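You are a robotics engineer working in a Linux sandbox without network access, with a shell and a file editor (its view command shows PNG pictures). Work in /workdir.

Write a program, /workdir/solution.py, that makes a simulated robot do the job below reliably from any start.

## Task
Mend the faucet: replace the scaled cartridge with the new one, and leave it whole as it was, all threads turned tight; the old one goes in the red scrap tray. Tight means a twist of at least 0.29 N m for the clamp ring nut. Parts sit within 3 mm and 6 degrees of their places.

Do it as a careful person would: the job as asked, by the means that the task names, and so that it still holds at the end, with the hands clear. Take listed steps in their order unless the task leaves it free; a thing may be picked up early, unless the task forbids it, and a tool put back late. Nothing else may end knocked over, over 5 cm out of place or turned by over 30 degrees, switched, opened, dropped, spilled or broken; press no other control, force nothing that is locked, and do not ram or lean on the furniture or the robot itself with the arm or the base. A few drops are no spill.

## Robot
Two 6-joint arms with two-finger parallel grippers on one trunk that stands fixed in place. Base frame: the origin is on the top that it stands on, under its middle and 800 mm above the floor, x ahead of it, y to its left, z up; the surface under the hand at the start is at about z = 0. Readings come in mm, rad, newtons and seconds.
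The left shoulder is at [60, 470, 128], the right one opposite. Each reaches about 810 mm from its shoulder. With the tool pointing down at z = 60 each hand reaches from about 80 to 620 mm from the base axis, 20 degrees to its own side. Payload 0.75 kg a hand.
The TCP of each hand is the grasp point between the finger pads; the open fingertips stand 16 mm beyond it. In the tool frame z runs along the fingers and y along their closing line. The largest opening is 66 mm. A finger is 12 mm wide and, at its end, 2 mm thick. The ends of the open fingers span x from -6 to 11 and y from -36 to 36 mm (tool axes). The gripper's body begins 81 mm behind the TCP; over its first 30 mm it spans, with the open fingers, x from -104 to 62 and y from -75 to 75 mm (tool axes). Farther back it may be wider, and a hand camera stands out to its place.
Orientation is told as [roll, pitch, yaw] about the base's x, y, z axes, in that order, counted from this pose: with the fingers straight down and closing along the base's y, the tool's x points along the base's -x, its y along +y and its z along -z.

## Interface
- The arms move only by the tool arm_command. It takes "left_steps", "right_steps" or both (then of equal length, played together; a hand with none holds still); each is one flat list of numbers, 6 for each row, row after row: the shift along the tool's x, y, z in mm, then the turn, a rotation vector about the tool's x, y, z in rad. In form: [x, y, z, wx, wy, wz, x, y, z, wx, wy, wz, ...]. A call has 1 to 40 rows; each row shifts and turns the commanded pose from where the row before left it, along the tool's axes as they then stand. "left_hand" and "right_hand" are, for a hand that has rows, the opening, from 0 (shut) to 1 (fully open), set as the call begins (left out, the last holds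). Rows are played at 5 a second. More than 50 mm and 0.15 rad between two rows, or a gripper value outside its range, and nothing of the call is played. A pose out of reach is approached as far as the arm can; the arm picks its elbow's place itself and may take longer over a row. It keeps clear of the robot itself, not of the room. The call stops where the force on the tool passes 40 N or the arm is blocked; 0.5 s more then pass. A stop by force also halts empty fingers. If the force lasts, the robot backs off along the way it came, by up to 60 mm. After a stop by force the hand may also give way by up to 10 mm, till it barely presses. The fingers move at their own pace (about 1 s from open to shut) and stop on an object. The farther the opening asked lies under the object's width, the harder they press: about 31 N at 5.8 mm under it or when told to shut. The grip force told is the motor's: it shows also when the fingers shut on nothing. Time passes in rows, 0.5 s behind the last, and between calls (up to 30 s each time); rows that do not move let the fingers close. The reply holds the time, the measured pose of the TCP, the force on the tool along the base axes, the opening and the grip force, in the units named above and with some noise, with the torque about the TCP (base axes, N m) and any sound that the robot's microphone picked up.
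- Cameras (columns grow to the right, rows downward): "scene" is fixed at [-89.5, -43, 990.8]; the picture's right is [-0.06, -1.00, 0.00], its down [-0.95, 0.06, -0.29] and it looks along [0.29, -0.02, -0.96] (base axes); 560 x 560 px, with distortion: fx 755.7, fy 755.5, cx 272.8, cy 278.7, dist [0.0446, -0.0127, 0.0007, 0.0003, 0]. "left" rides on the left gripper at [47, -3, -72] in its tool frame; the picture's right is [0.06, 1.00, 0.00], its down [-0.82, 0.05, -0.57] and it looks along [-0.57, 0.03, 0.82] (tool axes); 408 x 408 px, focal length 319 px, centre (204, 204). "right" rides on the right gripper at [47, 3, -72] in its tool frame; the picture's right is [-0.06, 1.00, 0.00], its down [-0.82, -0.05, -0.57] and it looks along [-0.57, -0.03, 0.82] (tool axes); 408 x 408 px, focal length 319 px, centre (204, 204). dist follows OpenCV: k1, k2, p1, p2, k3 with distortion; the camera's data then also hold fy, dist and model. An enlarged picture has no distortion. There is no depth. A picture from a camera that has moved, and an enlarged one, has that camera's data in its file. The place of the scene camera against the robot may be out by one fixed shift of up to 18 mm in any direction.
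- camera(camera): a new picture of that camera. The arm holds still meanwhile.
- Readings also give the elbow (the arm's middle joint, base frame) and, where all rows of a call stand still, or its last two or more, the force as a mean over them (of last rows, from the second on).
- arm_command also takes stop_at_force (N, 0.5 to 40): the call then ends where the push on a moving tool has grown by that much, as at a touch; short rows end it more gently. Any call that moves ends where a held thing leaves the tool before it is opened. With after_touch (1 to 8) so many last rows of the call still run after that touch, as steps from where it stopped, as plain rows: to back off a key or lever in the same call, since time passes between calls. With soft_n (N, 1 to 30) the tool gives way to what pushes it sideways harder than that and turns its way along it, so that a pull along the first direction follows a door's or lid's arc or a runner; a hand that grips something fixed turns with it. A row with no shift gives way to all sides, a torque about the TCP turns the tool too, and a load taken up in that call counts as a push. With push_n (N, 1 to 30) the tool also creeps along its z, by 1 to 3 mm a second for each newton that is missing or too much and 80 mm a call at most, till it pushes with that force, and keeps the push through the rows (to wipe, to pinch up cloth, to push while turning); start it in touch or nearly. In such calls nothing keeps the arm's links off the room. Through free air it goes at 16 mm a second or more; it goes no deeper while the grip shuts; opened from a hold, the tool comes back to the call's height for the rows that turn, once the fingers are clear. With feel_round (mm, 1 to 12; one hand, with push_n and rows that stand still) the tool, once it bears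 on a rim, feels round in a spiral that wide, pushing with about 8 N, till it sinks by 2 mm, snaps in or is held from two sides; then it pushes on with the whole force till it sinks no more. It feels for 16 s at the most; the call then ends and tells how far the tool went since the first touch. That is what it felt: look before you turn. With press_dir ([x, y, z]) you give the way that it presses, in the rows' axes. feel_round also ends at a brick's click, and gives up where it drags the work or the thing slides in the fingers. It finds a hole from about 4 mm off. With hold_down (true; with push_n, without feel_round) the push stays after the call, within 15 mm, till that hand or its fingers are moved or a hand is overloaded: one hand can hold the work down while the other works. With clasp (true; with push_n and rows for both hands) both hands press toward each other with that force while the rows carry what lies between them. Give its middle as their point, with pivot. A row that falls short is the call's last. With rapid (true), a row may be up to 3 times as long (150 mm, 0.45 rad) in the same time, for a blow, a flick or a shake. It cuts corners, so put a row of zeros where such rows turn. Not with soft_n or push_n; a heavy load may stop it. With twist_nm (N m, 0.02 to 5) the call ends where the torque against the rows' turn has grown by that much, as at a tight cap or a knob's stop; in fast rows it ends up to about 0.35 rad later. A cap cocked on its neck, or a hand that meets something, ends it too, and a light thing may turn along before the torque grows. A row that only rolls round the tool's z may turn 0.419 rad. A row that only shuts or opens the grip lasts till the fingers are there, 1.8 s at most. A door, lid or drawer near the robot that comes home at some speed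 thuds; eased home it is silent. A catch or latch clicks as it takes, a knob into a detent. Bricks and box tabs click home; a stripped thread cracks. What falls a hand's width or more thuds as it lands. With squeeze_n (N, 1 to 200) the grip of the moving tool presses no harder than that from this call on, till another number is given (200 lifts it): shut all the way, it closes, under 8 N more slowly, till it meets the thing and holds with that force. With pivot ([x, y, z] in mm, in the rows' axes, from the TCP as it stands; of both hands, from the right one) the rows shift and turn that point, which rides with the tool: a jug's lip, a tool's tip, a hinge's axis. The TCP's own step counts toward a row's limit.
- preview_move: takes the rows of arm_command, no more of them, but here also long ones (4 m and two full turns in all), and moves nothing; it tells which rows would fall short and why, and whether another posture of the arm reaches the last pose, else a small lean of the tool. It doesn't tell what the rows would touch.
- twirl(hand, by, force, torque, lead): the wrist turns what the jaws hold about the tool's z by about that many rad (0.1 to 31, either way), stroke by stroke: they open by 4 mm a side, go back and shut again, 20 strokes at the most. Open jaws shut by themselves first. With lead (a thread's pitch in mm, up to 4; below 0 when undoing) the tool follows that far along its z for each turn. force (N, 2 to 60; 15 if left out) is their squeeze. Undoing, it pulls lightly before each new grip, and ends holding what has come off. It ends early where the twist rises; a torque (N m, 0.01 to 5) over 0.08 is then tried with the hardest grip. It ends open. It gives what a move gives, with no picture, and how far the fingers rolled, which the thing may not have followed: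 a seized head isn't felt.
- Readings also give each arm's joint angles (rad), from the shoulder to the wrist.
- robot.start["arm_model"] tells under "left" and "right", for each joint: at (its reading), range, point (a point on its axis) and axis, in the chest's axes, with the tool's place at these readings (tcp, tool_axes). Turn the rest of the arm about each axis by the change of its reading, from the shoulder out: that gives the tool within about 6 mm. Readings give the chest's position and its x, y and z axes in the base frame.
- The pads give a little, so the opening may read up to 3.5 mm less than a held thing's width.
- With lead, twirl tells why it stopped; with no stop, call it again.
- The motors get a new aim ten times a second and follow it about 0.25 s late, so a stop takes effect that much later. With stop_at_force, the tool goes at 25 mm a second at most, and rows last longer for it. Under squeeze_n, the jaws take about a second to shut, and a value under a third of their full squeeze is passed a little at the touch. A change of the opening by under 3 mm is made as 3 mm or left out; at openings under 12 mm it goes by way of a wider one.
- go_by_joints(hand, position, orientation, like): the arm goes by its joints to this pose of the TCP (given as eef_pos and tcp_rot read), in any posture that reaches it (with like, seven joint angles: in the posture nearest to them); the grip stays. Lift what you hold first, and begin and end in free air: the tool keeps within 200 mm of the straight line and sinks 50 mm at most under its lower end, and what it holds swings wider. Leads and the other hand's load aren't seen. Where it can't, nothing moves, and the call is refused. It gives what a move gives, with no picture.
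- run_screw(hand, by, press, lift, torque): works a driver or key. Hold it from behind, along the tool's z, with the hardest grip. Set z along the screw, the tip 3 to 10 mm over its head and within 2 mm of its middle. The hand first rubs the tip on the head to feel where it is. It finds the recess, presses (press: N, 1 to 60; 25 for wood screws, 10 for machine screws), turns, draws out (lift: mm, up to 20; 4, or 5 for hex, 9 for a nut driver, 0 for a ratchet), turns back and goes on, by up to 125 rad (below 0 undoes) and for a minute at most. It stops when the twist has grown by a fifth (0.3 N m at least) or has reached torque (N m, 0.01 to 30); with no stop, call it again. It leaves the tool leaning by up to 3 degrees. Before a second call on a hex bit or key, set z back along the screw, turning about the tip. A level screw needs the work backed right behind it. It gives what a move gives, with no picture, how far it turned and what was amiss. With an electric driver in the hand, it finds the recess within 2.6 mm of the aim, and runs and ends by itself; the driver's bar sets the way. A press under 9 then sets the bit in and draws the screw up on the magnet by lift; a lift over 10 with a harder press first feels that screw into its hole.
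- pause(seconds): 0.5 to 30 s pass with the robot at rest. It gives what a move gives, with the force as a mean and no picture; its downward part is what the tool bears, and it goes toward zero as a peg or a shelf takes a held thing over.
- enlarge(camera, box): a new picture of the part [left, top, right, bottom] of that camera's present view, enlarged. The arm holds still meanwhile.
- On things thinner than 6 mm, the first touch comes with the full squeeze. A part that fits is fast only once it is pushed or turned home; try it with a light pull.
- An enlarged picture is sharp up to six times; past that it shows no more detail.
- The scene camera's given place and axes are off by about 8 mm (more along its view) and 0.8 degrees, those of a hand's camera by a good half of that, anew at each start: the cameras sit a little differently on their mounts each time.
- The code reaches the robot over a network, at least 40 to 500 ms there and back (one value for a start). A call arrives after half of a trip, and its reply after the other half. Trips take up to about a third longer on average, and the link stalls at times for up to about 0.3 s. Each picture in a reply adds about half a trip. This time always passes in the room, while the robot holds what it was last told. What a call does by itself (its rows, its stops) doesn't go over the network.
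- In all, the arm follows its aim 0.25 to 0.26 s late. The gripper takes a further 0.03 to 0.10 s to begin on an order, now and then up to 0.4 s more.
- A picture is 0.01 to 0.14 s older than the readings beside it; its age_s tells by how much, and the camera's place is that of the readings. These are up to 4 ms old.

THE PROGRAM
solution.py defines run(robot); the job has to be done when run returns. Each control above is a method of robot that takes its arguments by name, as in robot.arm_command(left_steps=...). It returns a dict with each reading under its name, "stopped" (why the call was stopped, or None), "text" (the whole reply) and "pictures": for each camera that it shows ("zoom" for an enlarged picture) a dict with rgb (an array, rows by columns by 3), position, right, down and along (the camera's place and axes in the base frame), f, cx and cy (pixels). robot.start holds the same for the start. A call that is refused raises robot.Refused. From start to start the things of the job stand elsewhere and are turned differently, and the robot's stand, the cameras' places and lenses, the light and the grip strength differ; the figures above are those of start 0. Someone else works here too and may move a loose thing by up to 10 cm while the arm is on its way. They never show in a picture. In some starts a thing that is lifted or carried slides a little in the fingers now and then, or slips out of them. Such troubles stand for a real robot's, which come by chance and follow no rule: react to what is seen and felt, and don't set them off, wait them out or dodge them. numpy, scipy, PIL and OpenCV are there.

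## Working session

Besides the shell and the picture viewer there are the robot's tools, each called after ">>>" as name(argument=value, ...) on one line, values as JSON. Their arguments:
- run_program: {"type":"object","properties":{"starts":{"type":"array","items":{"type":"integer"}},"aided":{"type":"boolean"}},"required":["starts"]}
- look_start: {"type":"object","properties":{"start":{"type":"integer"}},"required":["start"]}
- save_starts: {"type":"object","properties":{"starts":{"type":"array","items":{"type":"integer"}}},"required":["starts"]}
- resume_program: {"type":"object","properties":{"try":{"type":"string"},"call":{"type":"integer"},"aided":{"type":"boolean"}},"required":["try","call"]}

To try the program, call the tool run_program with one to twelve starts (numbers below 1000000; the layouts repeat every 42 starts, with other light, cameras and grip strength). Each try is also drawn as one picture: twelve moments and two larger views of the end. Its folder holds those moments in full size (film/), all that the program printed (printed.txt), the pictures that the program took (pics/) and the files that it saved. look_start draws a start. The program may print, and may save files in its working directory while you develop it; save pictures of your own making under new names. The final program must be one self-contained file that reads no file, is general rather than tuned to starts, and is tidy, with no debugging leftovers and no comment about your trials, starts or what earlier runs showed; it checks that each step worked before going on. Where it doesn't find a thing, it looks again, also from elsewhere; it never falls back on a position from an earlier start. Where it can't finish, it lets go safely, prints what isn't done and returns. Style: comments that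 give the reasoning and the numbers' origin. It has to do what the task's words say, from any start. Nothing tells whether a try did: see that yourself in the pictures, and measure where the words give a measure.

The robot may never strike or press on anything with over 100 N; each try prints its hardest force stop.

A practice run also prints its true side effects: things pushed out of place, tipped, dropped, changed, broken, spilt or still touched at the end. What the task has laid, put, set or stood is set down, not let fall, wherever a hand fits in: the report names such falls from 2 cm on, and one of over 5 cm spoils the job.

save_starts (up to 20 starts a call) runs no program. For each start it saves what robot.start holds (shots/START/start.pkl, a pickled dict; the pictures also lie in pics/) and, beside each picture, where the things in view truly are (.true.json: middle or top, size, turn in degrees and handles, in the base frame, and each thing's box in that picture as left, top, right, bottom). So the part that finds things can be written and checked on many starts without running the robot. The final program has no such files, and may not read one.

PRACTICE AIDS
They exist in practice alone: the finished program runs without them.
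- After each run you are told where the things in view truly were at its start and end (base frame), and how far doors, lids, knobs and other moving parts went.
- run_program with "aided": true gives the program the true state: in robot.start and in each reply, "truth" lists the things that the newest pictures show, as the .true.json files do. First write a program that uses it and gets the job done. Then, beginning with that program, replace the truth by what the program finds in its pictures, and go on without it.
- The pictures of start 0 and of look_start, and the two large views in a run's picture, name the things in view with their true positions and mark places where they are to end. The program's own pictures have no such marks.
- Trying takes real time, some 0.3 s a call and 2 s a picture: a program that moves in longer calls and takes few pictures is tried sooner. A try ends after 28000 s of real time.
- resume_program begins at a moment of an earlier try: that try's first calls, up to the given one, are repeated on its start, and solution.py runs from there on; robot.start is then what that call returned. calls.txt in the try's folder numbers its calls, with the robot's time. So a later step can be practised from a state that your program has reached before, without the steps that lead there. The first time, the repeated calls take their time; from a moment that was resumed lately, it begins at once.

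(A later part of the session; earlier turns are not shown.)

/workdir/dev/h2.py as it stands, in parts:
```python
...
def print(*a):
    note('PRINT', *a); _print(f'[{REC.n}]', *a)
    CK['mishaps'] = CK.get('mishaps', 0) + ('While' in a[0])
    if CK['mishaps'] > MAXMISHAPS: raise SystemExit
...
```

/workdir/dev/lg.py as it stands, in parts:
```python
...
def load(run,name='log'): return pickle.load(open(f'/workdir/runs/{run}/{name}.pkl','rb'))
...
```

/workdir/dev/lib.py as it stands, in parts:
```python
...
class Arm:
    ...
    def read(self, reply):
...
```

View /workdir/runs/029_start3/film.png

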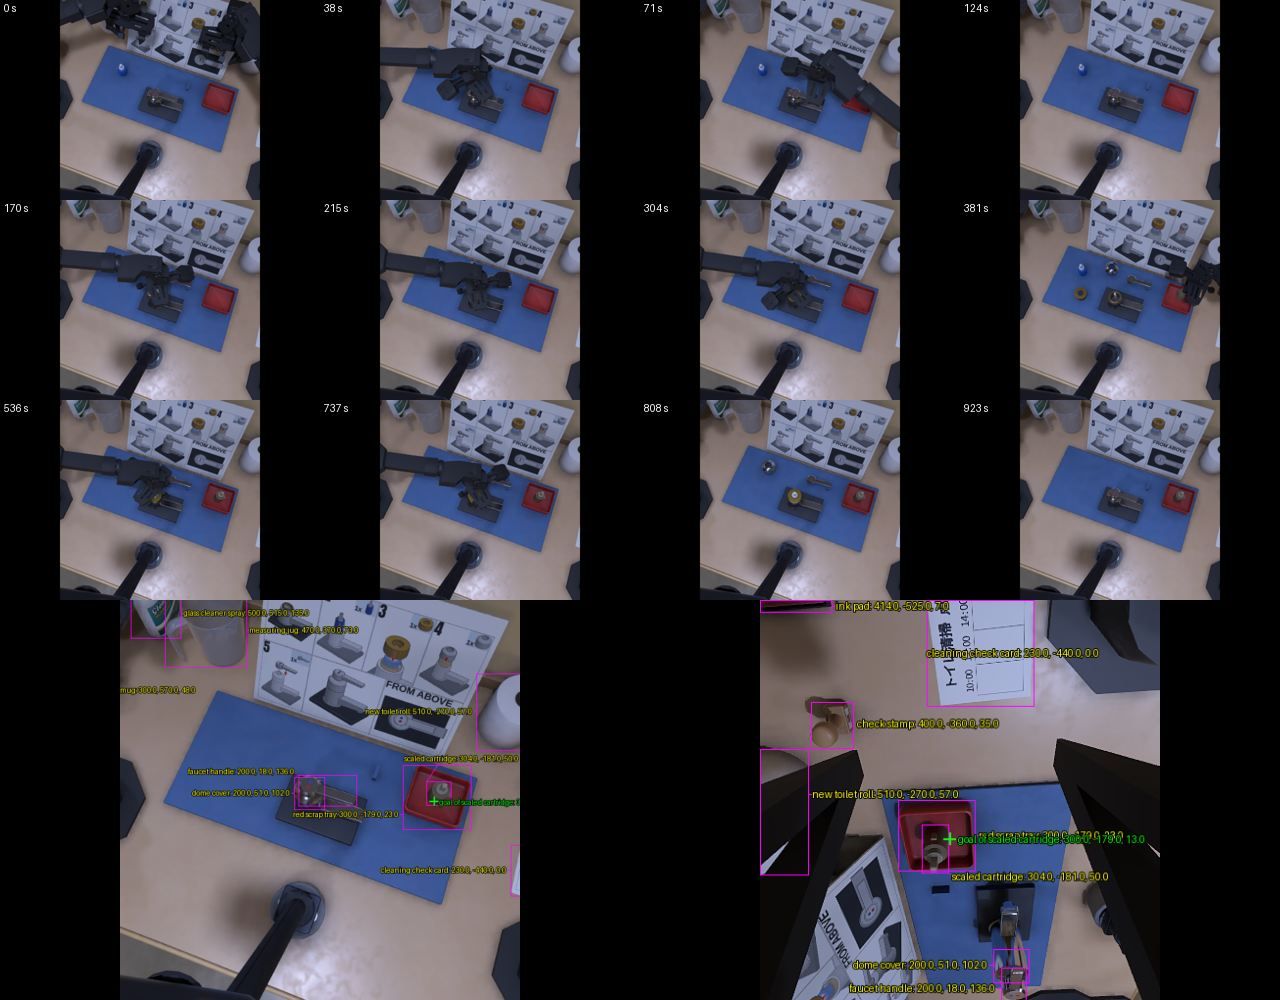

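```bash
cd /workdir/runs; grep -v '  follow' 029_start3/trace.txt | cut -c1-190
```

```text
   0     0 == set_up
  19    54 calib left misfit 0.007 [273, 180, 176, 134, 116, 184, 211] off [ -1.   9.  -5. -14. -13.  -4.] mount [ 1.1 -0.3 -1.3] bench [206.2  50.3  -1.2] b0 t0 told [211.2  46.2   0. ] b-0
  37   114 calib right misfit 0.026 [304, 168, 103, 116, 142, 231, 223] off [ -5.   1.   3.  11.  -6. -60.] mount [ 6.6  0.5 -8.8] bench [201.3  51.1  -0.4] b0 t0 told [211.2  46.2   0. ] b-
  37   114 == ready_spare
  40   125 spot scrap tray True q0.88 [ 101.8 -231.3    9. ] b0 t0 | true c[ 100. -230.   23.] b0 t0 (mine c[ 101.8 -231.3   23. ])
  40   125 spot new cartridge True q0.10 [ 77.7 171.7   9. ] b88 t0 | true c[ 78. 173.  46.] b-180 t0 (mine c[ 77.7 171.7  46. ])
  40   125 == lay_aside_handle
  42   134 faucet True 98 [ 0.1 -0.1  0. ] b0 t0 | true c[  0. -28.  52.] b0 t0 (mine c[  0.1 -28.7  51.5])
  46   140 settle [ 0.3 -0.3 -0.2] l [  0.4  -3.7 141.8] y-90 l0.3 w57.0 F[ 0.7  0.  -0.4] M-0.01
  47   141 take handle True l [ -0.7  -3.4 141.7] y-90 l0.1 w34.8 F[ 0.7 -1.  -0.7] M-0.14 grip 28.6 to [110. -30.   9.] b0 t0
  48   142 heard pop
  52   147 slide True goal 151.7 l [ -0.3  -3.6 153.4] y-90 l0.2 w34.8 F[ 0.4 -1.5 -4.8] M-0.03
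  60   158 slide False goal 21.7 l [111.7 -31.8  27.5] y-90 l0.1 w34.8 F[-0.9  1.6 11.2] M-0.04
  60   158 let_go l [111.7 -31.8  27.5] y-90 l0.1 w34.8 F[-0.9  1.6 11.2] M-0.04
  65   164 confirm handle True q0.81 [112.4 -27.4   9. ] b-0 t0  | true c[113. -63.  22.] b0 t0 (mine c[112.3 -60.9  22.5])
  65   164 == lay_aside_dome
  67   169 faucet True 64 [-0.4  0.2  0. ] b-0 t0 | true c[  0. -29.  52.] b0 t0 (mine c[ -0.4 -28.4  51.5])
  71   175 settle [-0.7  0.3 -1. ] l [  0.6  -2.4 104. ] y-60 l0.2 w66.0 F[-0.5 -0.3 -1.4] M0.05
  72   177 take dome cover True l [  0.9  -2.9 103.9] y-60 l0.3 w54.4 F[-1.2  4.   0.3] M0.06 grip 27.7 to [127.6  62.6   9. ] b0 t0
  73   178 heard pop
  75   180 slide True goal 113.9 l [  0.8  -2.7 113.5] y-60 l0.1 w54.4 F[-0.3  1.5 -4.8] M0.04
  83   193 slide False goal 21.9 l [129.8  60.7  28.3] y-60 l0.3 w54.4 F[-0.3  0.8 14.1] M-0.08
  83   193 let_go l [129.8  60.7  28.3] y-60 l0.3 w54.4 F[-0.3  0.8 14.1] M-0.08
  88   198 confirm dome cover True q0.82 [129.2  64.2   9. ] b0 t0  | true c[130.  63.  27.] b0 t0 (mine c[129.2  64.2  27. ])
  88   198 == lay_aside_clamp
  90   203 faucet True 71 [-0.5  0.5  0. ] b-0 t0 | true c[  0. -29.  52.] b0 t0 (mine c[ -0.5 -28.1  51.5])
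  95   210 settle [-0.6 -0.1 -2.2] l [  0.5  -2.5 104.7] y-60 l0.3 w66.0 F[ 0.3 -4.4 -0.9] M0.1
  96   212 take clamp ring nut True l [ -0.4  -1.1 104.9] y-60 l0.6 w48.6 F[ 0.  -2.5  0.5] M0.07 grip 28.1 to [-15.7 139.3   9. ] b-0 t0
  99   220 turn -2.65 l [ -1.3   3.5 106.3] y149 l0.0 w60.6 F[  2.7 -10.1   0.1] M0.11
 101   222 settle [ 0.3  0.1 -0.6] l [ -3.    2.3 106.4] y148 l0.3 w60.6 F[-0.4  0.4 -0.5] M0.02
 104   234 turn 4.90 l [  0.2   3.2 107.7] y69 l0.2 w48.6 F[ 4.1 -6.8 -5. ] M-0.11
 108   246 turn -4.89 l [ -1.8   3.9 107.5] y149 l0.2 w60.6 F[ 4.1 -9.5  0.2] M0.04
 110   248 settle [-0.3  0.7 -0.5] l [ -3.6   2.9 107.7] y149 l0.2 w60.6 F[-1.5  3.5 -1. ] M0.06
 113   259 turn 4.90 l [ -0.1   3.1 109.3] y69 l0.2 w48.2 F[  3.5 -10.2  -4.5] M-0.1
 117   271 turn -4.90 l [ -1.6   4.  108.5] y149 l0.3 w60.2 F[ 3.  -9.8  0.2] M0.1
 120   274 settle [ 0.5 -0.1 -0.5] l [ -2.8   2.1 108.8] y149 l0.4 w60.2 F[-0.5  3.7 -2.5] M-0.06
 123   286 turn 4.90 l [  0.    2.4 110.3] y69 l0.3 w48.6 F[  5.9 -12.6  -2.6] M-0.11
 127   290 slide False goal 119.3 l [ -0.1   3.1 111. ] y69 l0.2 w48.6 F[ -1.9   5.2 -20.7] M0.01
 131   302 turn -4.90 l [ -1.6   3.4 109.5] y149 l0.1 w60.4 F[ 2.9 -7.6 -1.3] M0.11
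 133   305 settle [-0.  -0.  -0.8] l [ -3.3   2.2 109.7] y149 l0.4 w60.4 F[-0.6  1.8 -1.4] M0.04
 136   316 turn 4.90 l [ -0.1   3.6 111.6] y69 l0.2 w48.4 F[  3.9 -10.7  -0.5] M-0.09
 141   322 slide True goal 120.6 l [  0.1   3.1 123.4] y69 l0.4 w48.4 F[ 1.1 -2.3 -3.8] M0.04
 149   334 slide False goal 21.5 l [-15.7 142.8  26.7] y68 l0.3 w48.2 F[-3.5  4.3 19.6] M-0.2
 149   334 let_go l [-15.7 142.8  26.7] y68 l0.3 w48.2 F[-3.5  4.3 19.6] M-0.2
 154   340 confirm clamp ring nut True q0.89 [-15.8 141.4   9. ] b-80 t0  | true c[-15. 141.  20.] b42 t0 (mine c[-15.8 141.4  20. ])
 154   340 == scrap
 158   358 faucet True 51 [-0.2 -0.4  0. ] b0 t0 | true c[  0. -28.  52.] b0 t0 (mine c[ -0.1 -29.   51.5])
 163   365 settle [0.7 0.1 0.4] r [  0.5   1.2 134.9] y90 l12.1 w30.0 F[3.  7.4 2.1] M-0.05
 164   367 take scaled cartridge True r [ -1.    1.4 134.9] y90 l12.1 w8.0 F[1.  3.  0.2] M-0.09 grip 27.9 to [ 101.8 -231.3   13. ] b-0 t0
 170   373 slide True goal 144.9 r [ -0.2   1.5 146.3] y90 l12.1 w8.0 F[ 0.1 -3.5 -5. ] M0.06
 173   381 confirm scrap tray True q0.88 [  99.  -231.4    9. ] b0 t0  | true c[ 100. -230.   23.] b0 t0 (mine c[  99.  -231.4   23. ])
 179   388 slide False goal 79.8 r [ 102.6 -229.2   86.9] y90 l12.5 w8.0 F[-0.9 -1.1 14.6] M-0.09
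 179   388 let_go r [ 102.6 -229.2   86.9] y90 l12.5 w8.0 F[-0.9 -1.1 14.6] M-0.09
 184   395 confirm scaled cartridge True q0.77 [ 102.4 -228.6   13. ] b0 t0  | true c[ 104. -231.   50.] b0 t0 (mine c[ 102.4 -228.6   50. ])
 184   395 == put_on_new
 188   408 confirm new cartridge True q0.83 [ 77.3 172.2   9. ] b88 t0  | true c[ 78. 173.  46.] b-180 t0 (mine c[ 77.3 172.2  46. ])
 194   421 lug q0.80 [ 77.  171.9   9. ] b-180 t0 | true c[ 78. 173.  46.] b-180 t0 (mine c[ 77.  171.9  46. ])
 196   430 confirm new cartridge True q0.80 [ 77.3 171.9   9. ] b-180 t0  | true c[ 78. 173.  46.] b-180 t0 (mine c[ 77.3 171.9  46. ])
 200   436 settle [ 0.3 -0.5 -1.8] l [ 80.9 171.4  80.2] y0 l0.6 w30.0 F[ 3.5 -3.2 -2.5] M-0.01
 201   438 take new cartridge True l [ 81.1 171.2  80.3] y0 l0.5 w8.0 F[ 4.1 -6.4  0.4] M-0.08 grip 28.4 to [-0.2 -0.4 61. ] b0 t0
 203   439 grasp new cartridge q0.83 step [-0.8 -0.   0.3 -0.   0.   0. ]  | true c[ 78. 173.  68.] b-180 t0 (mine c[ 77.4 172.2  68.3])
 206   451 faucet True 58 [0.  0.3 0. ] b0 t0 | true c[  0. -28.  52.] b0 t0 (mine c[  0.1 -28.3  51.5])
 206   451 grasp new cartridge q0.19 step [-4.4 -0.  -1.5 -0.   5.6  0. ]  | true c[  2.  -2. 137.] b0 t0 (mine c[  0.6   0.1 136.5])
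 211   457 settle [-0.2  0.6 -0.9] l [ -4.    0.6 171.3] y-180 l0.3 w8.0 F[-1.4  2.1 -1.9] M0.07
 221   468 slide False goal 125.3 l [ -5.1   0.3 131.7] y180 l0.4 w8.0 F[ 0.2 -0.6 16.8] M0.03
 221   468 let_go l [ -5.1   0.3 131.7] y180 l0.4 w8.0 F[ 0.2 -0.6 16.8] M0.03
 225   475 == put_on_clamp
 227   483 confirm clamp ring nut True q0.90 [-15.8 140.4   9. ] b-80 t0  | true c[-15. 141.  20.] b42 t0 (mine c[-15.8 140.4  20. ])
 231   489 settle [ 0.4 -0.4 -1.7] l [-14.8 136.8  27.3] y-80 l0.1 w66.0 F[ 1.8 -1.4 -2. ] M-0.05
 232   490 take clamp ring nut True l [-15.  136.7  27.4] y-80 l0.2 w48.8 F[ 1.  -3.  -0.7] M-0.03 grip 27.8 to [ 0.   0.3 87. ] b-80 t0
 234   492 grasp clamp ring nut q0.91 step [ 0.1 -0.3  0.3 -1.1 -0.2  0. ]  | true c[-14. 141.  42.] b42 t0 (mine c[-15.8 141.   41.7])
 236   496 faucet True 43 [-0.5  0.4  0. ] b0 t0 | true c[  0. -28.  52.] b0 t0 (mine c[ -0.4 -28.2  51.5])
 236   496 grasp clamp ring nut q0.89 step [ 0.2 -1.  -0.3 -2.3 -0.4  0. ]  | true c[  0.   1. 152.] b42 t0 (mine c[ -0.9   0.2 150.7])
 237   497 settle [-0.5 -0.1 -2.3] l [ -0.3  -3.6 158.1] y-80 l0.2 w48.8 F[ 0.2 -0.4 -1.6] M0.01
 249   510 slide False goal 98.4 l [ -0.2  -3.6 108.8] y-80 l0.7 w48.8 F[-1.2  3.2 15.4] M0.02
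 249   510 let_go l [ -0.2  -3.6 108.8] y-80 l0.7 w48.8 F[-1.2  3.2 15.4] M0.02
 253   516 == tighten
 255   519 faucet True 73 [-0.6  0.9  0. ] b0 t0 | true c[  0. -28.  52.] b0 t0 (mine c[ -0.5 -27.7  51.5])
 261   527 settle [ 0.1  0.7 -1.4] l [  1.1  -1.3 110.2] y-60 l0.5 w65.6 F[-0.7  1.4 -0.3] M0.04
 262   529 take clamp ring nut True l [  0.5  -2.3 110.4] y-60 l0.4 w48.8 F[ 0.2 -3.5 -0.2] M-0.15 grip 28.0 to [-0.5  0.4 91.5] b0 t0
 265   536 turn 2.25 l [  0.8   5.4 110.8] y69 l0.3 w59.6 F[  3.5 -10.2   0.4] M-0.08
 267   538 settle [ 0.3  0.3 -0.3] l [  0.8   4.4 111.2] y70 l0.1 w59.6 F[-0.8  3.4 -0.6] M-0.09
 300   594 turn 5.04 l [  0.7   4.4 109.7] y69 l0.2 w60.0 F[ 2.4 -7.5 -1. ] M-0.06
 301   595 settle [ 0.2  0.4 -0.6] l [  0.7   4.3 109.7] y69 l0.2 w60.0 F[ 0.8 -3.  -0.8] M-0.07
 334   650 turn 5.04 l [ -0.2   3.8 108.4] y69 l0.1 w60.0 F[ 2.1 -6.  -1. ] M-0.07
 340   657 settle [-0.5  0.1 -0.1] l [  0.    4.1 109. ] y69 l0.2 w60.0 F[-1.9  2.7 -1.1] M0.08
 373   712 turn 5.03 l [ -0.2   4.6 107. ] y69 l0.2 w60.2 F[ 3.3 -7.8  0. ] M-0.06
 379   719 settle [ 1.3  0.2 -0.3] l [  1.8   4.1 107.7] y69 l0.6 w60.2 F[ 0.5 -0.9  0. ] M-0.05
 402   753 turn -0.18 l [ -3.7  -0.1 106.6] y-157 l0.1 w48.6 F[ 1.8 -7.1  1.2] M0.46
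 405   757 turn -0.03 l [ -3.7   0.1 106.6] y-159 l0.2 w48.6 F[-2.8  3.9 -8.1] M0.48
 408   761 turn -0.03 l [ -3.4   0.3 106.7] y-160 l0.1 w48.8 F[-1.   4.5 -8.1] M0.5
 411   764 turn -0.03 l [ -3.7   0.3 106.8] y-162 l0.2 w48.8 F[-0.7  2.9 -5.1] M0.53
 414   768 turn -0.03 l [ -3.8   0.4 106.8] y-164 l0.3 w48.8 F[ 1.3 -7.9  0.8] M0.48
 417   772 turn -0.03 l [ -3.4   0.7 106.4] y-166 l0.2 w48.8 F[ 3.1 -9.1  0.4] M0.53
 420   775 turn -0.03 l [ -3.5   0.8 106.4] y-167 l0.1 w48.6 F[-1.4  2.6 -7.3] M0.46
 423   779 turn -0.03 l [ -4.2   0.5 106.5] y-169 l0.3 w48.4 F[-0.9  1.5 -5.8] M0.35
 424   780 turn -0.03 l [ -4.1   0.6 106.5] y-171 l0.1 w48.4 F[-0.8  2.  -6.5] M0.36
 425   781 turn -0.03 l [ -4.5   0.7 106.6] y-173 l0.2 w48.2 F[-0.9  2.8 -5.4] M0.24
 426   783 turn -0.18 l [ -7.    1.3 106.9] y178 l0.6 w48.2 F[-0.3 -8.1  0.2] M0.76
 428   785 let_go l [ -6.9   1.4 106.9] y177 l0.6 w48.2 F[ 0.8 -7.7  0.3] M0.57
 432   791 PRINT The nut is tight: 0.53 N m after 3.1 turns.
 432   791 == put_on_dome
 434   800 spot dome cover False q0.00 [129.2  64.2   9. ] b0 t0 | true c[103. 154.  27.] b-4 t1 (mine c[129.2  64.2  27. ])
 434   800 confirm dome cover False q0.00 [129.2  64.2   9. ] b0 t0 LOST | true c[103. 154.  27.] b-4 t1 (mine c[129.2  64.2  27. ])
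 434   800 take dome cover False l [131.9  61.7  84.3] y-60 l0.1 w66.0 F[ 0.  -0.3  2.9] M-0.03 grip 0.1 to [-0.6  0.9 84. ] b0 t0
 437   808 spot dome cover True q0.78 [103.1 153.7   9. ] b0 t0 | true c[103. 154.  27.] b-4 t0 (mine c[103.1 153.7  27. ])
 439   814 confirm dome cover True q0.85 [102.7 155.7   9. ] b0 t0  | true c[103. 154.  27.] b-4 t0 (mine c[102.7 155.7  27. ])
 445   822 settle [-0.7  0.3 -0.5] l [103.7 153.1  29.5] y-60 l0.3 w66.0 F[-0.2 -0.8 -1.8] M-0.05
 446   824 take dome cover True l [103.4 153.6  29.7] y-59 l0.5 w54.4 F[-2.7  1.6 -0.4] M0.07 grip 27.7 to [-0.6  0.9 84. ] b0 t0
 448   825 grasp dome cover q0.82 step [-0.   0.1  2.2 -1.9 -1.1  0. ]  | true c[103. 155.  50.] b-4 t1 (mine c[101.6 155.7  49.3])
 450   830 faucet True 53 [-0.4  1.5  0. ] b-0 t0 | true c[  0. -27.  52.] b0 t0 (mine c[ -0.6 -27.1  51.5])
 450   830 grasp dome cover q0.66 step [ 0.8 -1.3  0.9 -3.7 -2.1  0. ] USED | true c[ -1.   1. 157.] b-4 t1 (mine c[ -1.7   0.2 157.9])
 456   837 settle [ 1.2 -2.8  2.1] l [  1.5  -2.7 163.8] y-60 l3.5 w54.4 F[-0.5  1.3 -0.6] M0.05
 480   863 slide False goal 96.7 l [  1.3  -1.7 104.5] y-60 l3.9 w54.4 F[ 1.2 -1.7 16. ] M0.01
 485   868 heard snap
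 485   868 slide True goal 96.7 l [  0.9  -1.7 103.6] y-60 l3.9 w54.4 F[ 1.4 -5.5 24.7] M0.02
 485   868 let_go l [  0.9  -1.7 103.6] y-60 l3.9 w54.4 F[ 1.4 -5.5 24.7] M0.02
 489   874 == put_on_handle
 491   878 confirm handle True q0.80 [112.6 -27.3   9. ] b0 t0  | true c[113. -62.  22.] b0 t0 (mine c[112.6 -60.8  22.5])
 495   884 settle [ 0.2 -0.3 -0.6] l [112.8 -30.9  28.4] y-90 l0.3 w57.0 F[ 3.8 -6.5 -0.2] M-0.03
 496   886 take handle True l [111.7 -29.1  28.5] y-90 l0.7 w35.2 F[-2.7  3.3 -0.8] M0.0 grip 28.1 to [ -0.4   1.5 122. ] b-0 t0
 498   888 grasp handle q0.93 step [ 0.   0.5 -1.   0.5 -0.  -0.1]  | true c[111. -60.  41.] b-1 t1 (mine c[110.8 -59.6  41.3])
 500   891 faucet True 42 [-0.   1.5  0. ] b-0 t0 | true c[  0. -27.  52.] b0 t0 (mine c[ -0.2 -27.1  51.5])
 500   891 grasp handle q0.88 step [-0.2 -0.8 -1.7 -1.4  0.   0.4]  | true c[ -2. -32. 149.] b-1 t1 (mine c[ -2.1 -31.9 150.3])
 504   896 settle [-0.3  0.6 -4.4] l [ -0.3   0.1 157.1] y-90 l0.9 w35.2 F[-1.6  4.1 -4.1] M0.06
 510   902 slide False goal 134.5 l [ -0.3  -1.3 142.9] y-90 l0.3 w35.2 F[ 0.5 -5.5 17.5] M0.01
 515   908 heard snap
 515   908 slide True goal 134.5 l [ -0.7  -0.8 142.1] y-90 l0.5 w35.2 F[ 0.  -3.4 26. ] M0.05
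 515   908 let_go l [ -0.7  -0.8 142.1] y-90 l0.5 w35.2 F[ 0.  -3.4 26. ] M0.05
 519   915 == withdraw
 521   923 PRINT The faucet is mended.
 521   923 cpu 24
```

```bash
cd /workdir/dev; cat > nut.py <<'E'
import sys,pickle; sys.path.insert(0,'/workdir/dev')
import numpy as np,re
for run in sys.argv[1:]:
    if run.startswith('-'): continue
    L=pickle.load(open(f'/workdir/runs/{run}/log.pkl','rb')); T=open(f'/workdir/runs/{run}/trace.txt').read().splitlines()
    print(run, 'real', round(sum(e['real'] for e in L)), 'pics', round(sum(e['real'] for e in L if e['name']=='camera')), sum(e['name']=='camera' for e in L))
    seq=[]
    for e in L:
        d={t['name']:t for t in e['r'].get('truth') or []}
        if e['name']=='camera' and 'clamp ring nut' in d:
            t=d['clamp ring nut']; s=(t['centre'][2],t['yaw'], d.get('faucet body',{}).get('yaw'))
            if not seq or seq[-1][1]!=s: seq.append((e['n'],s))
    print(' nut',seq)
    a=[int(l.split()[0]) for l in T if '== tighten' in l]; b=[int(l.split()[0]) for l in T if 'nut is tight' in l]
    if a and b and '-v' in sys.argv:
        side=[l.split()[7] for l in T if 'take clamp' in l][-1]; side='left' if side=='l' else 'right'
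        print(' ',' '.join(f"{e['r'][side+'_moment'][2]:.2f}{'p' if e['name']=='pause' else ''}" for e in L if a[0]<e['n']<=b[0] and side+'_moment' in e['r']))
        print(' ',' '.join(f"{e['r'][side+'_joint angles'][6]:.3f}/{e['r'][side+'_moment'][2]:.2f}" for e in L if b[0]-36<e['n']<=b[0] and side+'_moment' in e['r']))
E
python3 nut.py 029_start3 029_start30 029_start21 -v; grep -h -A14 'turn -0.18' ../runs/029_start30/trace.txt | grep -v follow | head -24 | cut -c1-150;  grep -h -A14 'turn -0.18' ../runs/029_start21/trace.txt | grep -v follow | head -24| cut -c1-150
```

```text
029_start3 real 1341 pics 34 44
 nut [(67, (98.0, -90.0, -90.0)), (154, (20.0, -48.0, -90.0)), (234, (42.0, -48.0, -90.0)), (236, (152.0, -48.0, -90.0)), (255, (102.0, -48.0, -90.0)), (434, (98.0, -66.0, -90.0)), (437, (98.0, -66.0, None)), (439, (98.0, -66.0, -90.0))]
  -0.07 -0.08 -0.01 -0.10 -0.06 0.01 0.04 -0.15 -0.01 0.01 -0.08 0.00 -0.09 -0.08 0.12 0.09 0.13 0.11 0.14 0.14 0.10 0.19 0.13 0.10 0.13 0.15 0.18 0.12 0.12 0.14 0.10 0.14 0.13 0.15 0.14 0.11 0.09 0.13 0.09 0.11 0.06 0.08 0.04 0.02 -0.08 -0.06 -0.07 0.04 0.16 0.12 0.15 0.10 0.18 0.13 0.16 0.18 0.12 0.15 0.11 0.17 0.16 0.17 0.15 0.13 0.15 0.16 0.11 0.18 0.10 0.06 0.11 0.09 0.09 0.10 0.12 0.12 0.02 0.02 -0.07 -0.07 -0.07 0.04 0.12 -0.03 0.03 0.08 0.03 0.15 0.15 0.08 0.12 0.11 0.14 0.14 0.13 0.13 0.15 0.15 0.11 0.19 0.17 0.15 0.17 0.13 0.12 0.12 0.10 0.11 0.12 0.09 0.12 0.14 0.14 0.13 0.10 -0.04 0.01 -0.07 -0.06 -0.07 -0.04 0.09 0.06 0.11 -0.05 -0.10 0.08 0.08 0.11 0.12 0.12 0.14 0.10 0.16 0.09 0.14 0.11 0.19 0.16 0.15 0.15 0.15 0.15 0.16 0.08 0.13 0.20 0.46 0.34p 0.27p 0.48 0.39p 0.31p 0.50 0.40p 0.38p 0.53 0.45p 0.38p 0.48 0.43p 0.35p 0.53 0.41p 0.33p 0.46 0.36p 0.35p 0.35 0.36 0.24 0.76 0.66p 0.57p 0.05 -0.03 -0.07 -0.06
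  -0.607/0.15 -0.789/0.16 -0.969/0.08 -1.140/0.13 -1.321/0.20 -1.496/0.46 -1.499/0.34 -1.501/0.27 -1.522/0.48 -1.525/0.39 -1.527/0.31 -1.553/0.50 -1.555/0.40 -1.557/0.38 -1.583/0.53 -1.587/0.45 -1.588/0.38 -1.618/0.48 -1.621/0.43 -1.623/0.35 -1.642/0.53 -1.646/0.41 -1.649/0.33 -1.669/0.46 -1.672/0.36 -1.674/0.35 -1.712/0.35 -1.735/0.36 -1.772/0.24 -1.936/0.76 -1.939/0.66 -1.943/0.57 -1.943/0.05 -1.943/-0.03 -1.943/-0.07 -1.943/-0.06
029_start30 real 1239 pics 34 44
 nut [(74, (98.0, -90.0, -90.0)), (167, (20.0, -75.0, -90.0)), (234, (43.0, -75.0, -90.0)), (236, (151.0, -76.0, -90.0)), (256, (102.0, -76.0, -90.0)), (429, (98.0, -92.0, -90.0))]
  -0.12 -0.13 -0.03 0.01 0.02 -0.01 0.04 0.00 -0.15 -0.11 -0.03 -0.08 0.09 0.00 0.15 0.17 0.20 0.18 0.14 0.16 0.16 0.16 0.18 0.16 0.15 0.18 0.20 0.21 0.17 0.16 0.16 0.10 0.17 0.13 0.11 0.14 0.18 0.12 0.21 0.13 0.13 0.15 0.05 0.02 -0.08 -0.08 -0.03 -0.08 0.01 0.12 0.12 0.13 0.16 0.17 0.15 0.16 0.16 0.14 0.13 0.17 0.16 0.20 0.22 0.20 0.15 0.19 0.18 0.16 0.17 0.17 0.17 0.16 0.09 0.14 0.14 0.17 0.16 -0.02 0.05 -0.08 -0.11 -0.01 0.04 -0.11 -0.09 0.14 0.16 0.11 0.15 0.17 0.16 0.14 0.14 0.13 0.13 0.19 0.14 0.15 0.15 0.15 0.19 0.12 0.17 0.18 0.19 0.14 0.10 0.12 0.11 0.12 0.14 0.22 0.18 0.00 0.00 -0.14 -0.07 -0.01 0.09 -0.05 -0.12 -0.12 0.01 0.15 0.14 0.14 0.20 0.13 0.13 0.13 0.14 0.17 0.16 0.13 0.15 0.17 0.15 0.20 0.13 0.10 0.19 0.16 0.14 0.16 0.47 0.38p 0.36p 0.48 0.43p 0.32p 0.62 0.48p 0.43p 0.67 0.53p 0.45p 0.77 0.65p 0.60p 0.00 0.07 -0.02 -0.03
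  -1.541/0.13 -1.361/0.13 -1.187/0.13 -1.005/0.14 -0.827/0.17 -0.648/0.16 -0.469/0.13 -0.290/0.15 -0.106/0.17 0.068/0.15 0.251/0.20 0.428/0.13 0.607/0.10 0.785/0.19 0.963/0.16 1.143/0.14 1.323/0.16 1.489/0.47 1.492/0.38 1.494/0.36 1.518/0.48 1.522/0.43 1.524/0.32 1.546/0.62 1.550/0.48 1.553/0.43 1.580/0.67 1.583/0.53 1.587/0.45 1.602/0.77 1.606/0.65 1.609/0.60 1.609/0.00 1.609/0.07 1.607/-0.02 1.607/-0.03
029_start21 real 1442 pics 42 42
 nut [(67, (98.0, -90.0, -90.0)), (156, (20.0, -53.0, -90.0)), (235, (42.0, -53.0, -90.0)), (237, (151.0, -54.0, -90.0)), (258, (102.0, -53.0, -90.0)), (418, (98.0, -69.0, -90.0))]
  0.13 0.06 0.08 0.05 0.05 -0.01 0.01 -0.05 -0.07 -0.09 -0.12 -0.08 -0.13 0.14 0.09 0.13 0.17 0.19 0.08 0.13 0.14 0.16 0.18 0.11 0.15 0.18 0.17 0.16 0.12 0.15 0.18 0.15 0.15 0.15 0.15 0.17 0.15 0.17 0.16 0.17 0.16 0.00 0.00 -0.08 -0.07 -0.05 0.05 0.06 0.11 0.18 0.14 0.10 0.14 0.15 0.16 0.16 0.18 0.13 0.14 0.13 0.17 0.17 0.14 0.19 0.18 0.19 0.15 0.16 0.14 0.15 0.14 0.13 0.10 0.12 0.16 0.12 0.10 0.01 -0.03 -0.05 -0.13 -0.03 -0.04 0.04 0.14 0.12 0.10 0.08 0.13 0.16 0.18 0.17 0.12 0.15 0.20 0.14 0.17 0.16 0.11 0.08 0.17 0.17 0.11 0.15 0.16 0.14 0.17 0.13 0.11 0.17 0.13 0.13 -0.13 -0.04 -0.09 -0.07 -0.07 0.08 -0.03 0.08 0.04 0.09 0.15 0.11 0.16 0.18 0.17 0.14 0.13 0.17 0.14 0.18 0.17 0.17 0.18 0.17 0.10 0.18 0.16 0.17 0.13 0.10 0.11 0.49 0.37p 0.28p 0.53 0.44p 0.38p 0.59 0.48p 0.38p 0.74 0.57p 0.46p 0.03 0.00 0.07 0.07
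  2.082/0.11 1.902/0.16 1.723/0.18 1.543/0.17 1.354/0.14 1.176/0.13 1.000/0.17 0.817/0.14 0.641/0.18 0.463/0.17 0.284/0.17 0.108/0.18 -0.073/0.17 -0.255/0.10 -0.429/0.18 -0.614/0.16 -0.789/0.17 -0.970/0.13 -1.148/0.10 -1.333/0.11 -1.499/0.49 -1.503/0.37 -1.504/0.28 -1.520/0.53 -1.524/0.44 -1.525/0.38 -1.552/0.59 -1.557/0.48 -1.560/0.38 -1.580/0.74 -1.583/0.57 -1.587/0.46 -1.588/0.03 -1.588/0.00 -1.588/0.07 -1.588/0.07
 400   746 turn -0.18 r [  2.5  -1.9 106.6] y-22 l0.1 w48.3 F[1.5 2.3 7.7] M0.47
 403   750 turn -0.03 r [  2.6  -2.  106.7] y-24 l0.0 w48.3 F[-1.2 -3.1  2.4] M0.48
 406   753 turn -0.03 r [  2.4  -2.1 106.6] y-26 l0.1 w48.3 F[ 3.8  7.7 -0.4] M0.62
 409   757 turn -0.03 r [  2.3  -2.2 106.6] y-27 l0.2 w48.3 F[ 6.1 12.4  1.8] M0.67
 412   760 turn -0.03 r [  2.2  -2.2 106.6] y-29 l0.1 w48.3 F[-2.4 -7.2 -9.7] M0.77
 414   763 let_go r [  2.2  -2.2 106.7] y-29 l0.1 w48.3 F[ -2.   -6.1 -10.4] M0.6
 418   768 PRINT The nut is tight: 0.51 N m after 3.1 turns.
 418   768 == put_on_dome
 420   774 confirm dome cover True q0.80 [ -33.9 -198.7    9. ] b-0 t0  | true c[ -31. -199.   27.] b0 t0 (mine c[ -33.9 -198.7   27. ])
 424   780 settle [-0.2 -0.6 -0.6] r [ -32.4 -196.4   29.3] y60 l0.2 w66.1 F[ 0.7 -0.9 -3.2] M0.03
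 425   781 take dome cover True r [ -31.8 -195.1   29.4] y60 l0.3 w54.2 F[ 1.4  2.2 -0.1] M-0.01 grip 33.4 to [-0.1 -0.7 84. ] b-0 t0
 427   783 grasp dome cover q0.79 step [-1.  -1.7  2.9 -1.9  1.1  0. ] USED | true c[ -32. -199.   50.] b0 t0 (mine c[ -34.9 -199.7   53.3])
 401   860 turn -0.18 l [ -3.2  -0.6 106. ] y-157 l0.1 w48.0 F[  2.7 -10.2   1.6] M0.49
 404   865 turn -0.03 l [ -3.3  -0.5 106. ] y-158 l0.0 w48.0 F[-4.   8.9 -0.5] M0.53
 407   869 turn -0.03 l [ -3.2  -0.4 106. ] y-160 l0.2 w48.0 F[ 0.2 -2.5 -5.7] M0.59
 410   874 turn -0.03 l [ -3.2  -0.3 106. ] y-161 l0.1 w48.0 F[ 0.4 -3.8 -5.7] M0.74
 412   876 let_go l [ -3.2  -0.3 106. ] y-162 l0.1 w48.0 F[ 0.6 -2.9 -6.2] M0.46
 416   883 PRINT The nut is tight: 0.44 N m after 3.1 turns.
 416   883 == put_on_dome
 418   890 confirm dome cover True q0.86 [129.1  84.3   9. ] b0 t0  | true c[130.  84.  27.] b0 t0 (mine c[129.1  84.3  27. ])
 421   897 settle [-0.6  0.1 -0.9] l [130.2  81.6  29.1] y-60 l0.1 w66.0 F[ 2.3 -1.7 -0.8] M-0.09
 422   899 take dome cover True l [130.7  82.1  29.5] y-60 l0.2 w54.2 F[-0.2  1.1 -0.3] M-0.02 grip 32.8 to [-0.7  0.2 84. ] b0 t0
 424   900 grasp dome cover q0.84 step [-0.1  0.1  1.2 -0.9 -0.5 -0. ]  | true c[130.  85.  49.] b0 t0 (mine c[128.8  85.1  48.7])
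```

```bash
cd /workdir/runs; grep -v '  follow' 029_start0/trace.txt | cut -c1-200 | grep -v -e ' turn ' -e ' settle ' | sed -n '1,14p;/put_on_new/,$p' | head -70
```

```text
   0     0 == set_up
  19    55 calib left misfit 0.011 [277, 173, 187, 129, 113, 180, 221] off [ -3.   2.  -2.  -7.  -2. -11.] mount [-2.  -2.9  2.3] bench [201.8  -0.   -2. ] b-0 t0 told [203.4   6.1   0. ] b-0 t0
  37   116 calib right misfit 0.026 [311, 164, 138, 132, 153, 237, 227] off [  3.  10.   1. -37.  23.   5.] mount [-0.8  0.2 -8.5] bench [200.2  -1.2  -2.7] b-0 t0 told [203.4   6.1   0. ] b-0 t0
  37   116 == ready_spare
  40   126 spot scrap tray True q0.84 [ 101.5 -231.5    9. ] b-1 t0 | true c[ 100. -230.   23.] b0 t0 (mine c[ 101.5 -231.5   23. ])
  40   126 spot new cartridge True q0.45 [-141.4   81.6    0. ] b-8 t0 | true c[-156.   85.   17.] b-177 t90 (mine c[-141.4   81.6   37. ])
  40   126 == lay_aside_handle
  42   135 faucet True 59 [ 0.3 -0.5  0. ] b-0 t0 | true c[  0. -28.  52.] b0 t0 (mine c[  0.3 -29.1  51.5])
  50   147 take handle True r [ -0.8   3.4 142.4] y90 l0.1 w35.0 F[-1.2  0.  -0.3] M-0.08 grip 30.9 to [110. -30.   9.] b0 t0
  51   148 heard pop
  55   153 slide True goal 152.4 r [ -0.5   4.4 155.2] y90 l0.2 w35.0 F[-2.  -2.3 -4.6] M0.02
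  63   165 slide False goal 22.4 r [111.3 -26.7  28.3] y90 l0.2 w35.0 F[-2.  -4.6 11.4] M0.15
  63   165 let_go r [111.3 -26.7  28.3] y90 l0.2 w35.0 F[-2.  -4.6 11.4] M0.15
  68   171 confirm handle True q0.63 [112.1 -31.9   9. ] b0 t0  | true c[113. -63.  23.] b0 t0 (mine c[112.4 -65.4  22.5])
 195   428 == put_on_new
 199   441 spot new cartridge True q0.68 [-163.8   80.6   17.4] b93 t90 | true c[-156.   85.   17.] b-177 t90 (mine c[-126.9   82.8   17.4])
 199   441 confirm new cartridge False q0.68 [-163.8   80.6   17.4] b93 t90  | true c[-156.   85.   17.] b-177 t90 (mine c[-126.9   82.8   17.4])
 201   449 spot new cartridge False q0.39 [-163.8   80.6   17.4] b93 t90 | true c[-156.   85.   17.] b-177 t90 (mine c[-126.9   82.8   17.4])
 201   449 confirm new cartridge False q0.39 [-163.8   80.6   17.4] b93 t90 LOST | true c[-156.   85.   17.] b-177 t90 (mine c[-126.9   82.8   17.4])
 201   449 take new cartridge False l [-94.   85.2  64.1] y-177 l44.6 w65.9 F[ 0.8 -1.7  3.1] M-0.02 grip 0.1 to [ 97.4 172.4   9. ] b93 t0
 204   458 spot new cartridge True q0.45 [-141.1   81.4    0. ] b-9 t0 | true c[-156.   85.   17.] b-177 t90 (mine c[-141.1   81.4   37. ])
 206   467 spot new cartridge True q0.69 [-164.3   80.3   17.4] b93 t90 | true c[-156.   85.   17.] b-177 t90 (mine c[-127.3   82.5   17.4])
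 206   467 confirm new cartridge False q0.69 [-164.3   80.3   17.4] b93 t90  | true c[-156.   85.   17.] b-177 t90 (mine c[-127.3   82.5   17.4])
 208   474 spot new cartridge False q0.36 [-164.3   80.3   17.4] b93 t90 | true c[-156.   85.   17.] b-177 t90 (mine c[-127.3   82.5   17.4])
 208   474 confirm new cartridge False q0.36 [-164.3   80.3   17.4] b93 t90 LOST | true c[-156.   85.   17.] b-177 t90 (mine c[-127.3   82.5   17.4])
 208   474 take new cartridge False l [-94.   84.6  63.5] y-177 l44.8 w65.9 F[ 0.9 -1.7  3.8] M-0.05 grip 0.0 to [ 97.4 172.4   9. ] b93 t0
 211   484 spot new cartridge True q0.46 [-141.4   81.3    0. ] b-8 t0 | true c[-156.   85.   17.] b-177 t90 (mine c[-141.4   81.3   37. ])
 213   492 spot new cartridge True q0.69 [-163.9   81.    17.4] b92 t90 | true c[-156.   85.   17.] b-177 t90 (mine c[-126.9   82.3   17.4])
 213   492 confirm new cartridge False q0.69 [-163.9   81.    17.4] b92 t90  | true c[-156.   85.   17.] b-177 t90 (mine c[-126.9   82.3   17.4])
 215   500 spot new cartridge False q0.37 [-163.9   81.    17.4] b92 t90 | true c[-156.   85.   17.] b-177 t90 (mine c[-126.9   82.3   17.4])
 215   500 confirm new cartridge False q0.37 [-163.9   81.    17.4] b92 t90 LOST | true c[-156.   85.   17.] b-177 t90 (mine c[-126.9   82.3   17.4])
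 215   500 take new cartridge False l [-94.1  84.8  63.4] y-178 l44.7 w65.9 F[ 1.3 -1.   3.7] M-0.02 grip 0.0 to [ 97.4 172.4   9. ] b92 t0
 218   510 spot new cartridge True q0.45 [-141.1   81.5    0. ] b-7 t0 | true c[-156.   85.   17.] b-177 t90 (mine c[-141.1   81.5   37. ])
 220   518 spot new cartridge True q0.68 [-163.9   80.6   17.4] b93 t90 | true c[-156.   85.   17.] b-177 t90 (mine c[-127.    82.5   17.4])
 220   518 confirm new cartridge False q0.68 [-163.9   80.6   17.4] b93 t90  | true c[-156.   85.   17.] b-177 t90 (mine c[-127.    82.5   17.4])
 222   527 spot new cartridge False q0.35 [-163.9   80.6   17.4] b93 t90 | true c[-156.   85.   17.] b-177 t90 (mine c[-127.    82.5   17.4])
 222   527 confirm new cartridge False q0.35 [-163.9   80.6   17.4] b93 t90 LOST | true c[-156.   85.   17.] b-177 t90 (mine c[-127.    82.5   17.4])
 222   527 take new cartridge False l [-93.2  84.3  63.8] y-177 l44.7 w65.9 F[ 1.2 -0.9  2.3] M-0.03 grip 0.1 to [ 97.4 172.4   9. ] b93 t0
 225   536 spot new cartridge True q0.45 [-141.2   81.7    0. ] b-6 t0 | true c[-156.   85.   17.] b-177 t90 (mine c[-141.2   81.7   37. ])
 227   544 spot new cartridge True q0.68 [-164.1   80.6   17.4] b93 t90 | true c[-156.   85.   17.] b-177 t90 (mine c[-127.1   82.3   17.4])
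 227   544 confirm new cartridge False q0.68 [-164.1   80.6   17.4] b93 t90  | true c[-156.   85.   17.] b-177 t90 (mine c[-127.1   82.3   17.4])
 229   553 spot new cartridge False q0.36 [-164.1   80.6   17.4] b93 t90 | true c[-156.   85.   17.] b-177 t90 (mine c[-127.1   82.3   17.4])
 229   553 confirm new cartridge False q0.36 [-164.1   80.6   17.4] b93 t90 LOST | true c[-156.   85.   17.] b-177 t90 (mine c[-127.1   82.3   17.4])
 229   553 take new cartridge False l [-94.   84.4  63. ] y-178 l45.0 w65.9 F[ 1.1 -2.8  3.6] M-0.04 grip 0.0 to [ 97.4 172.4   9. ] b93 t0
 229   553 PRINT While trying to put in the new cartridge: the new cartridge could not be got hold of.
 229   553 let_go l [-94.   84.4  63. ] y-178 l45.0 w65.9 F[ 1.1 -2.8  3.6] M-0.04
 233   559 == put_on_new
 236   567 spot new cartridge True q0.46 [-141.7   81.9    0. ] b-7 t0 | true c[-156.   85.   17.] b-177 t90 (mine c[-141.7   81.9   37. ])
 238   576 spot new cartridge True q0.68 [-163.8   80.5   17.4] b93 t90 | true c[-156.   85.   17.] b-177 t90 (mine c[-126.9   82.4   17.4])
 238   576 confirm new cartridge False q0.68 [-163.8   80.5   17.4] b93 t90  | true c[-156.   85.   17.] b-177 t90 (mine c[-126.9   82.4   17.4])
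 240   583 spot new cartridge False q0.37 [-163.8   80.5   17.4] b93 t90 | true c[-156.   85.   17.] b-177 t90 (mine c[-126.9   82.4   17.4])
 240   583 confirm new cartridge False q0.37 [-163.8   80.5   17.4] b93 t90 LOST | true c[-156.   85.   17.] b-177 t90 (mine c[-126.9   82.4   17.4])
 240   583 take new cartridge False l [-93.5  85.4  63. ] y-177 l44.8 w65.9 F[-0.4 -2.   3.1] M-0.02 grip 0.0 to [ 97.4 172.4   9. ] b93 t0
 243   593 spot new cartridge True q0.46 [-141.5   81.8    0. ] b-7 t0 | true c[-156.   85.   17.] b-177 t90 (mine c[-141.5   81.8   37. ])
 245   602 spot new cartridge True q0.69 [-164.    80.7   17.4] b93 t90 | true c[-156.   85.   17.] b-177 t90 (mine c[-127.1   82.6   17.4])
 245   602 confirm new cartridge False q0.69 [-164.    80.7   17.4] b93 t90  | true c[-156.   85.   17.] b-177 t90 (mine c[-127.1   82.6   17.4])
 247   610 spot new cartridge False q0.37 [-164.    80.7   17.4] b93 t90 | true c[-156.   85.   17.] b-177 t90 (mine c[-127.1   82.6   17.4])
 247   610 confirm new cartridge False q0.37 [-164.    80.7   17.4] b93 t90 LOST | true c[-156.   85.   17.] b-177 t90 (mine c[-127.1   82.6   17.4])
 247   610 take new cartridge False l [-93.8  83.9  62.7] y-177 l45.0 w65.9 F[ 1.3 -1.8  3. ] M-0.02 grip 0.0 to [ 97.4 172.4   9. ] b93 t0
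 250   619 spot new cartridge True q0.45 [-141.2   81.4    0. ] b-5 t0 | true c[-156.   85.   17.] b-177 t90 (mine c[-141.2   81.4   37. ])
 252   628 spot new cartridge True q0.67 [-163.7   80.    17.4] b94 t90 | true c[-156.   85.   17.] b-177 t90 (mine c[-126.8   82.5   17.4])
 252   628 confirm new cartridge False q0.67 [-163.7   80.    17.4] b94 t90  | true c[-156.   85.   17.] b-177 t90 (mine c[-126.8   82.5   17.4])
 254   636 spot new cartridge False q0.34 [-163.7   80.    17.4] b94 t90 | true c[-156.   85.   17.] b-177 t90 (mine c[-126.8   82.5   17.4])
 254   636 confirm new cartridge False q0.34 [-163.7   80.    17.4] b94 t90 LOST | true c[-156.   85.   17.] b-177 t90 (mine c[-126.8   82.5   17.4])
 254   636 take new cartridge False l [-94.   85.8  63.9] y-176 l44.7 w65.9 F[ 0.6 -1.4  3.5] M-0.05 grip 0.1 to [ 97.4 172.4   9. ] b94 t0
 257   646 spot new cartridge True q0.45 [-141.4   81.8    0. ] b-7 t0 | true c[-156.   85.   17.] b-177 t90 (mine c[-141.4   81.8   37. ])
 259   654 spot new cartridge True q0.69 [-164.2   80.4   17.4] b93 t90 | true c[-156.   85.   17.] b-177 t90 (mine c[-127.3   82.5   17.4])
 259   654 confirm new cartridge False q0.69 [-164.2   80.4   17.4] b93 t90  | true c[-156.   85.   17.] b-177 t90 (mine c[-127.3   82.5   17.4])
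 261   662 spot new cartridge False q0.36 [-164.2   80.4   17.4] b93 t90 | true c[-156.   85.   17.] b-177 t90 (mine c[-127.3   82.5   17.4])
 261   662 confirm new cartridge False q0.36 [-164.2   80.4   17.4] b93 t90 LOST | true c[-156.   85.   17.] b-177 t90 (mine c[-127.3   82.5   17.4])
```

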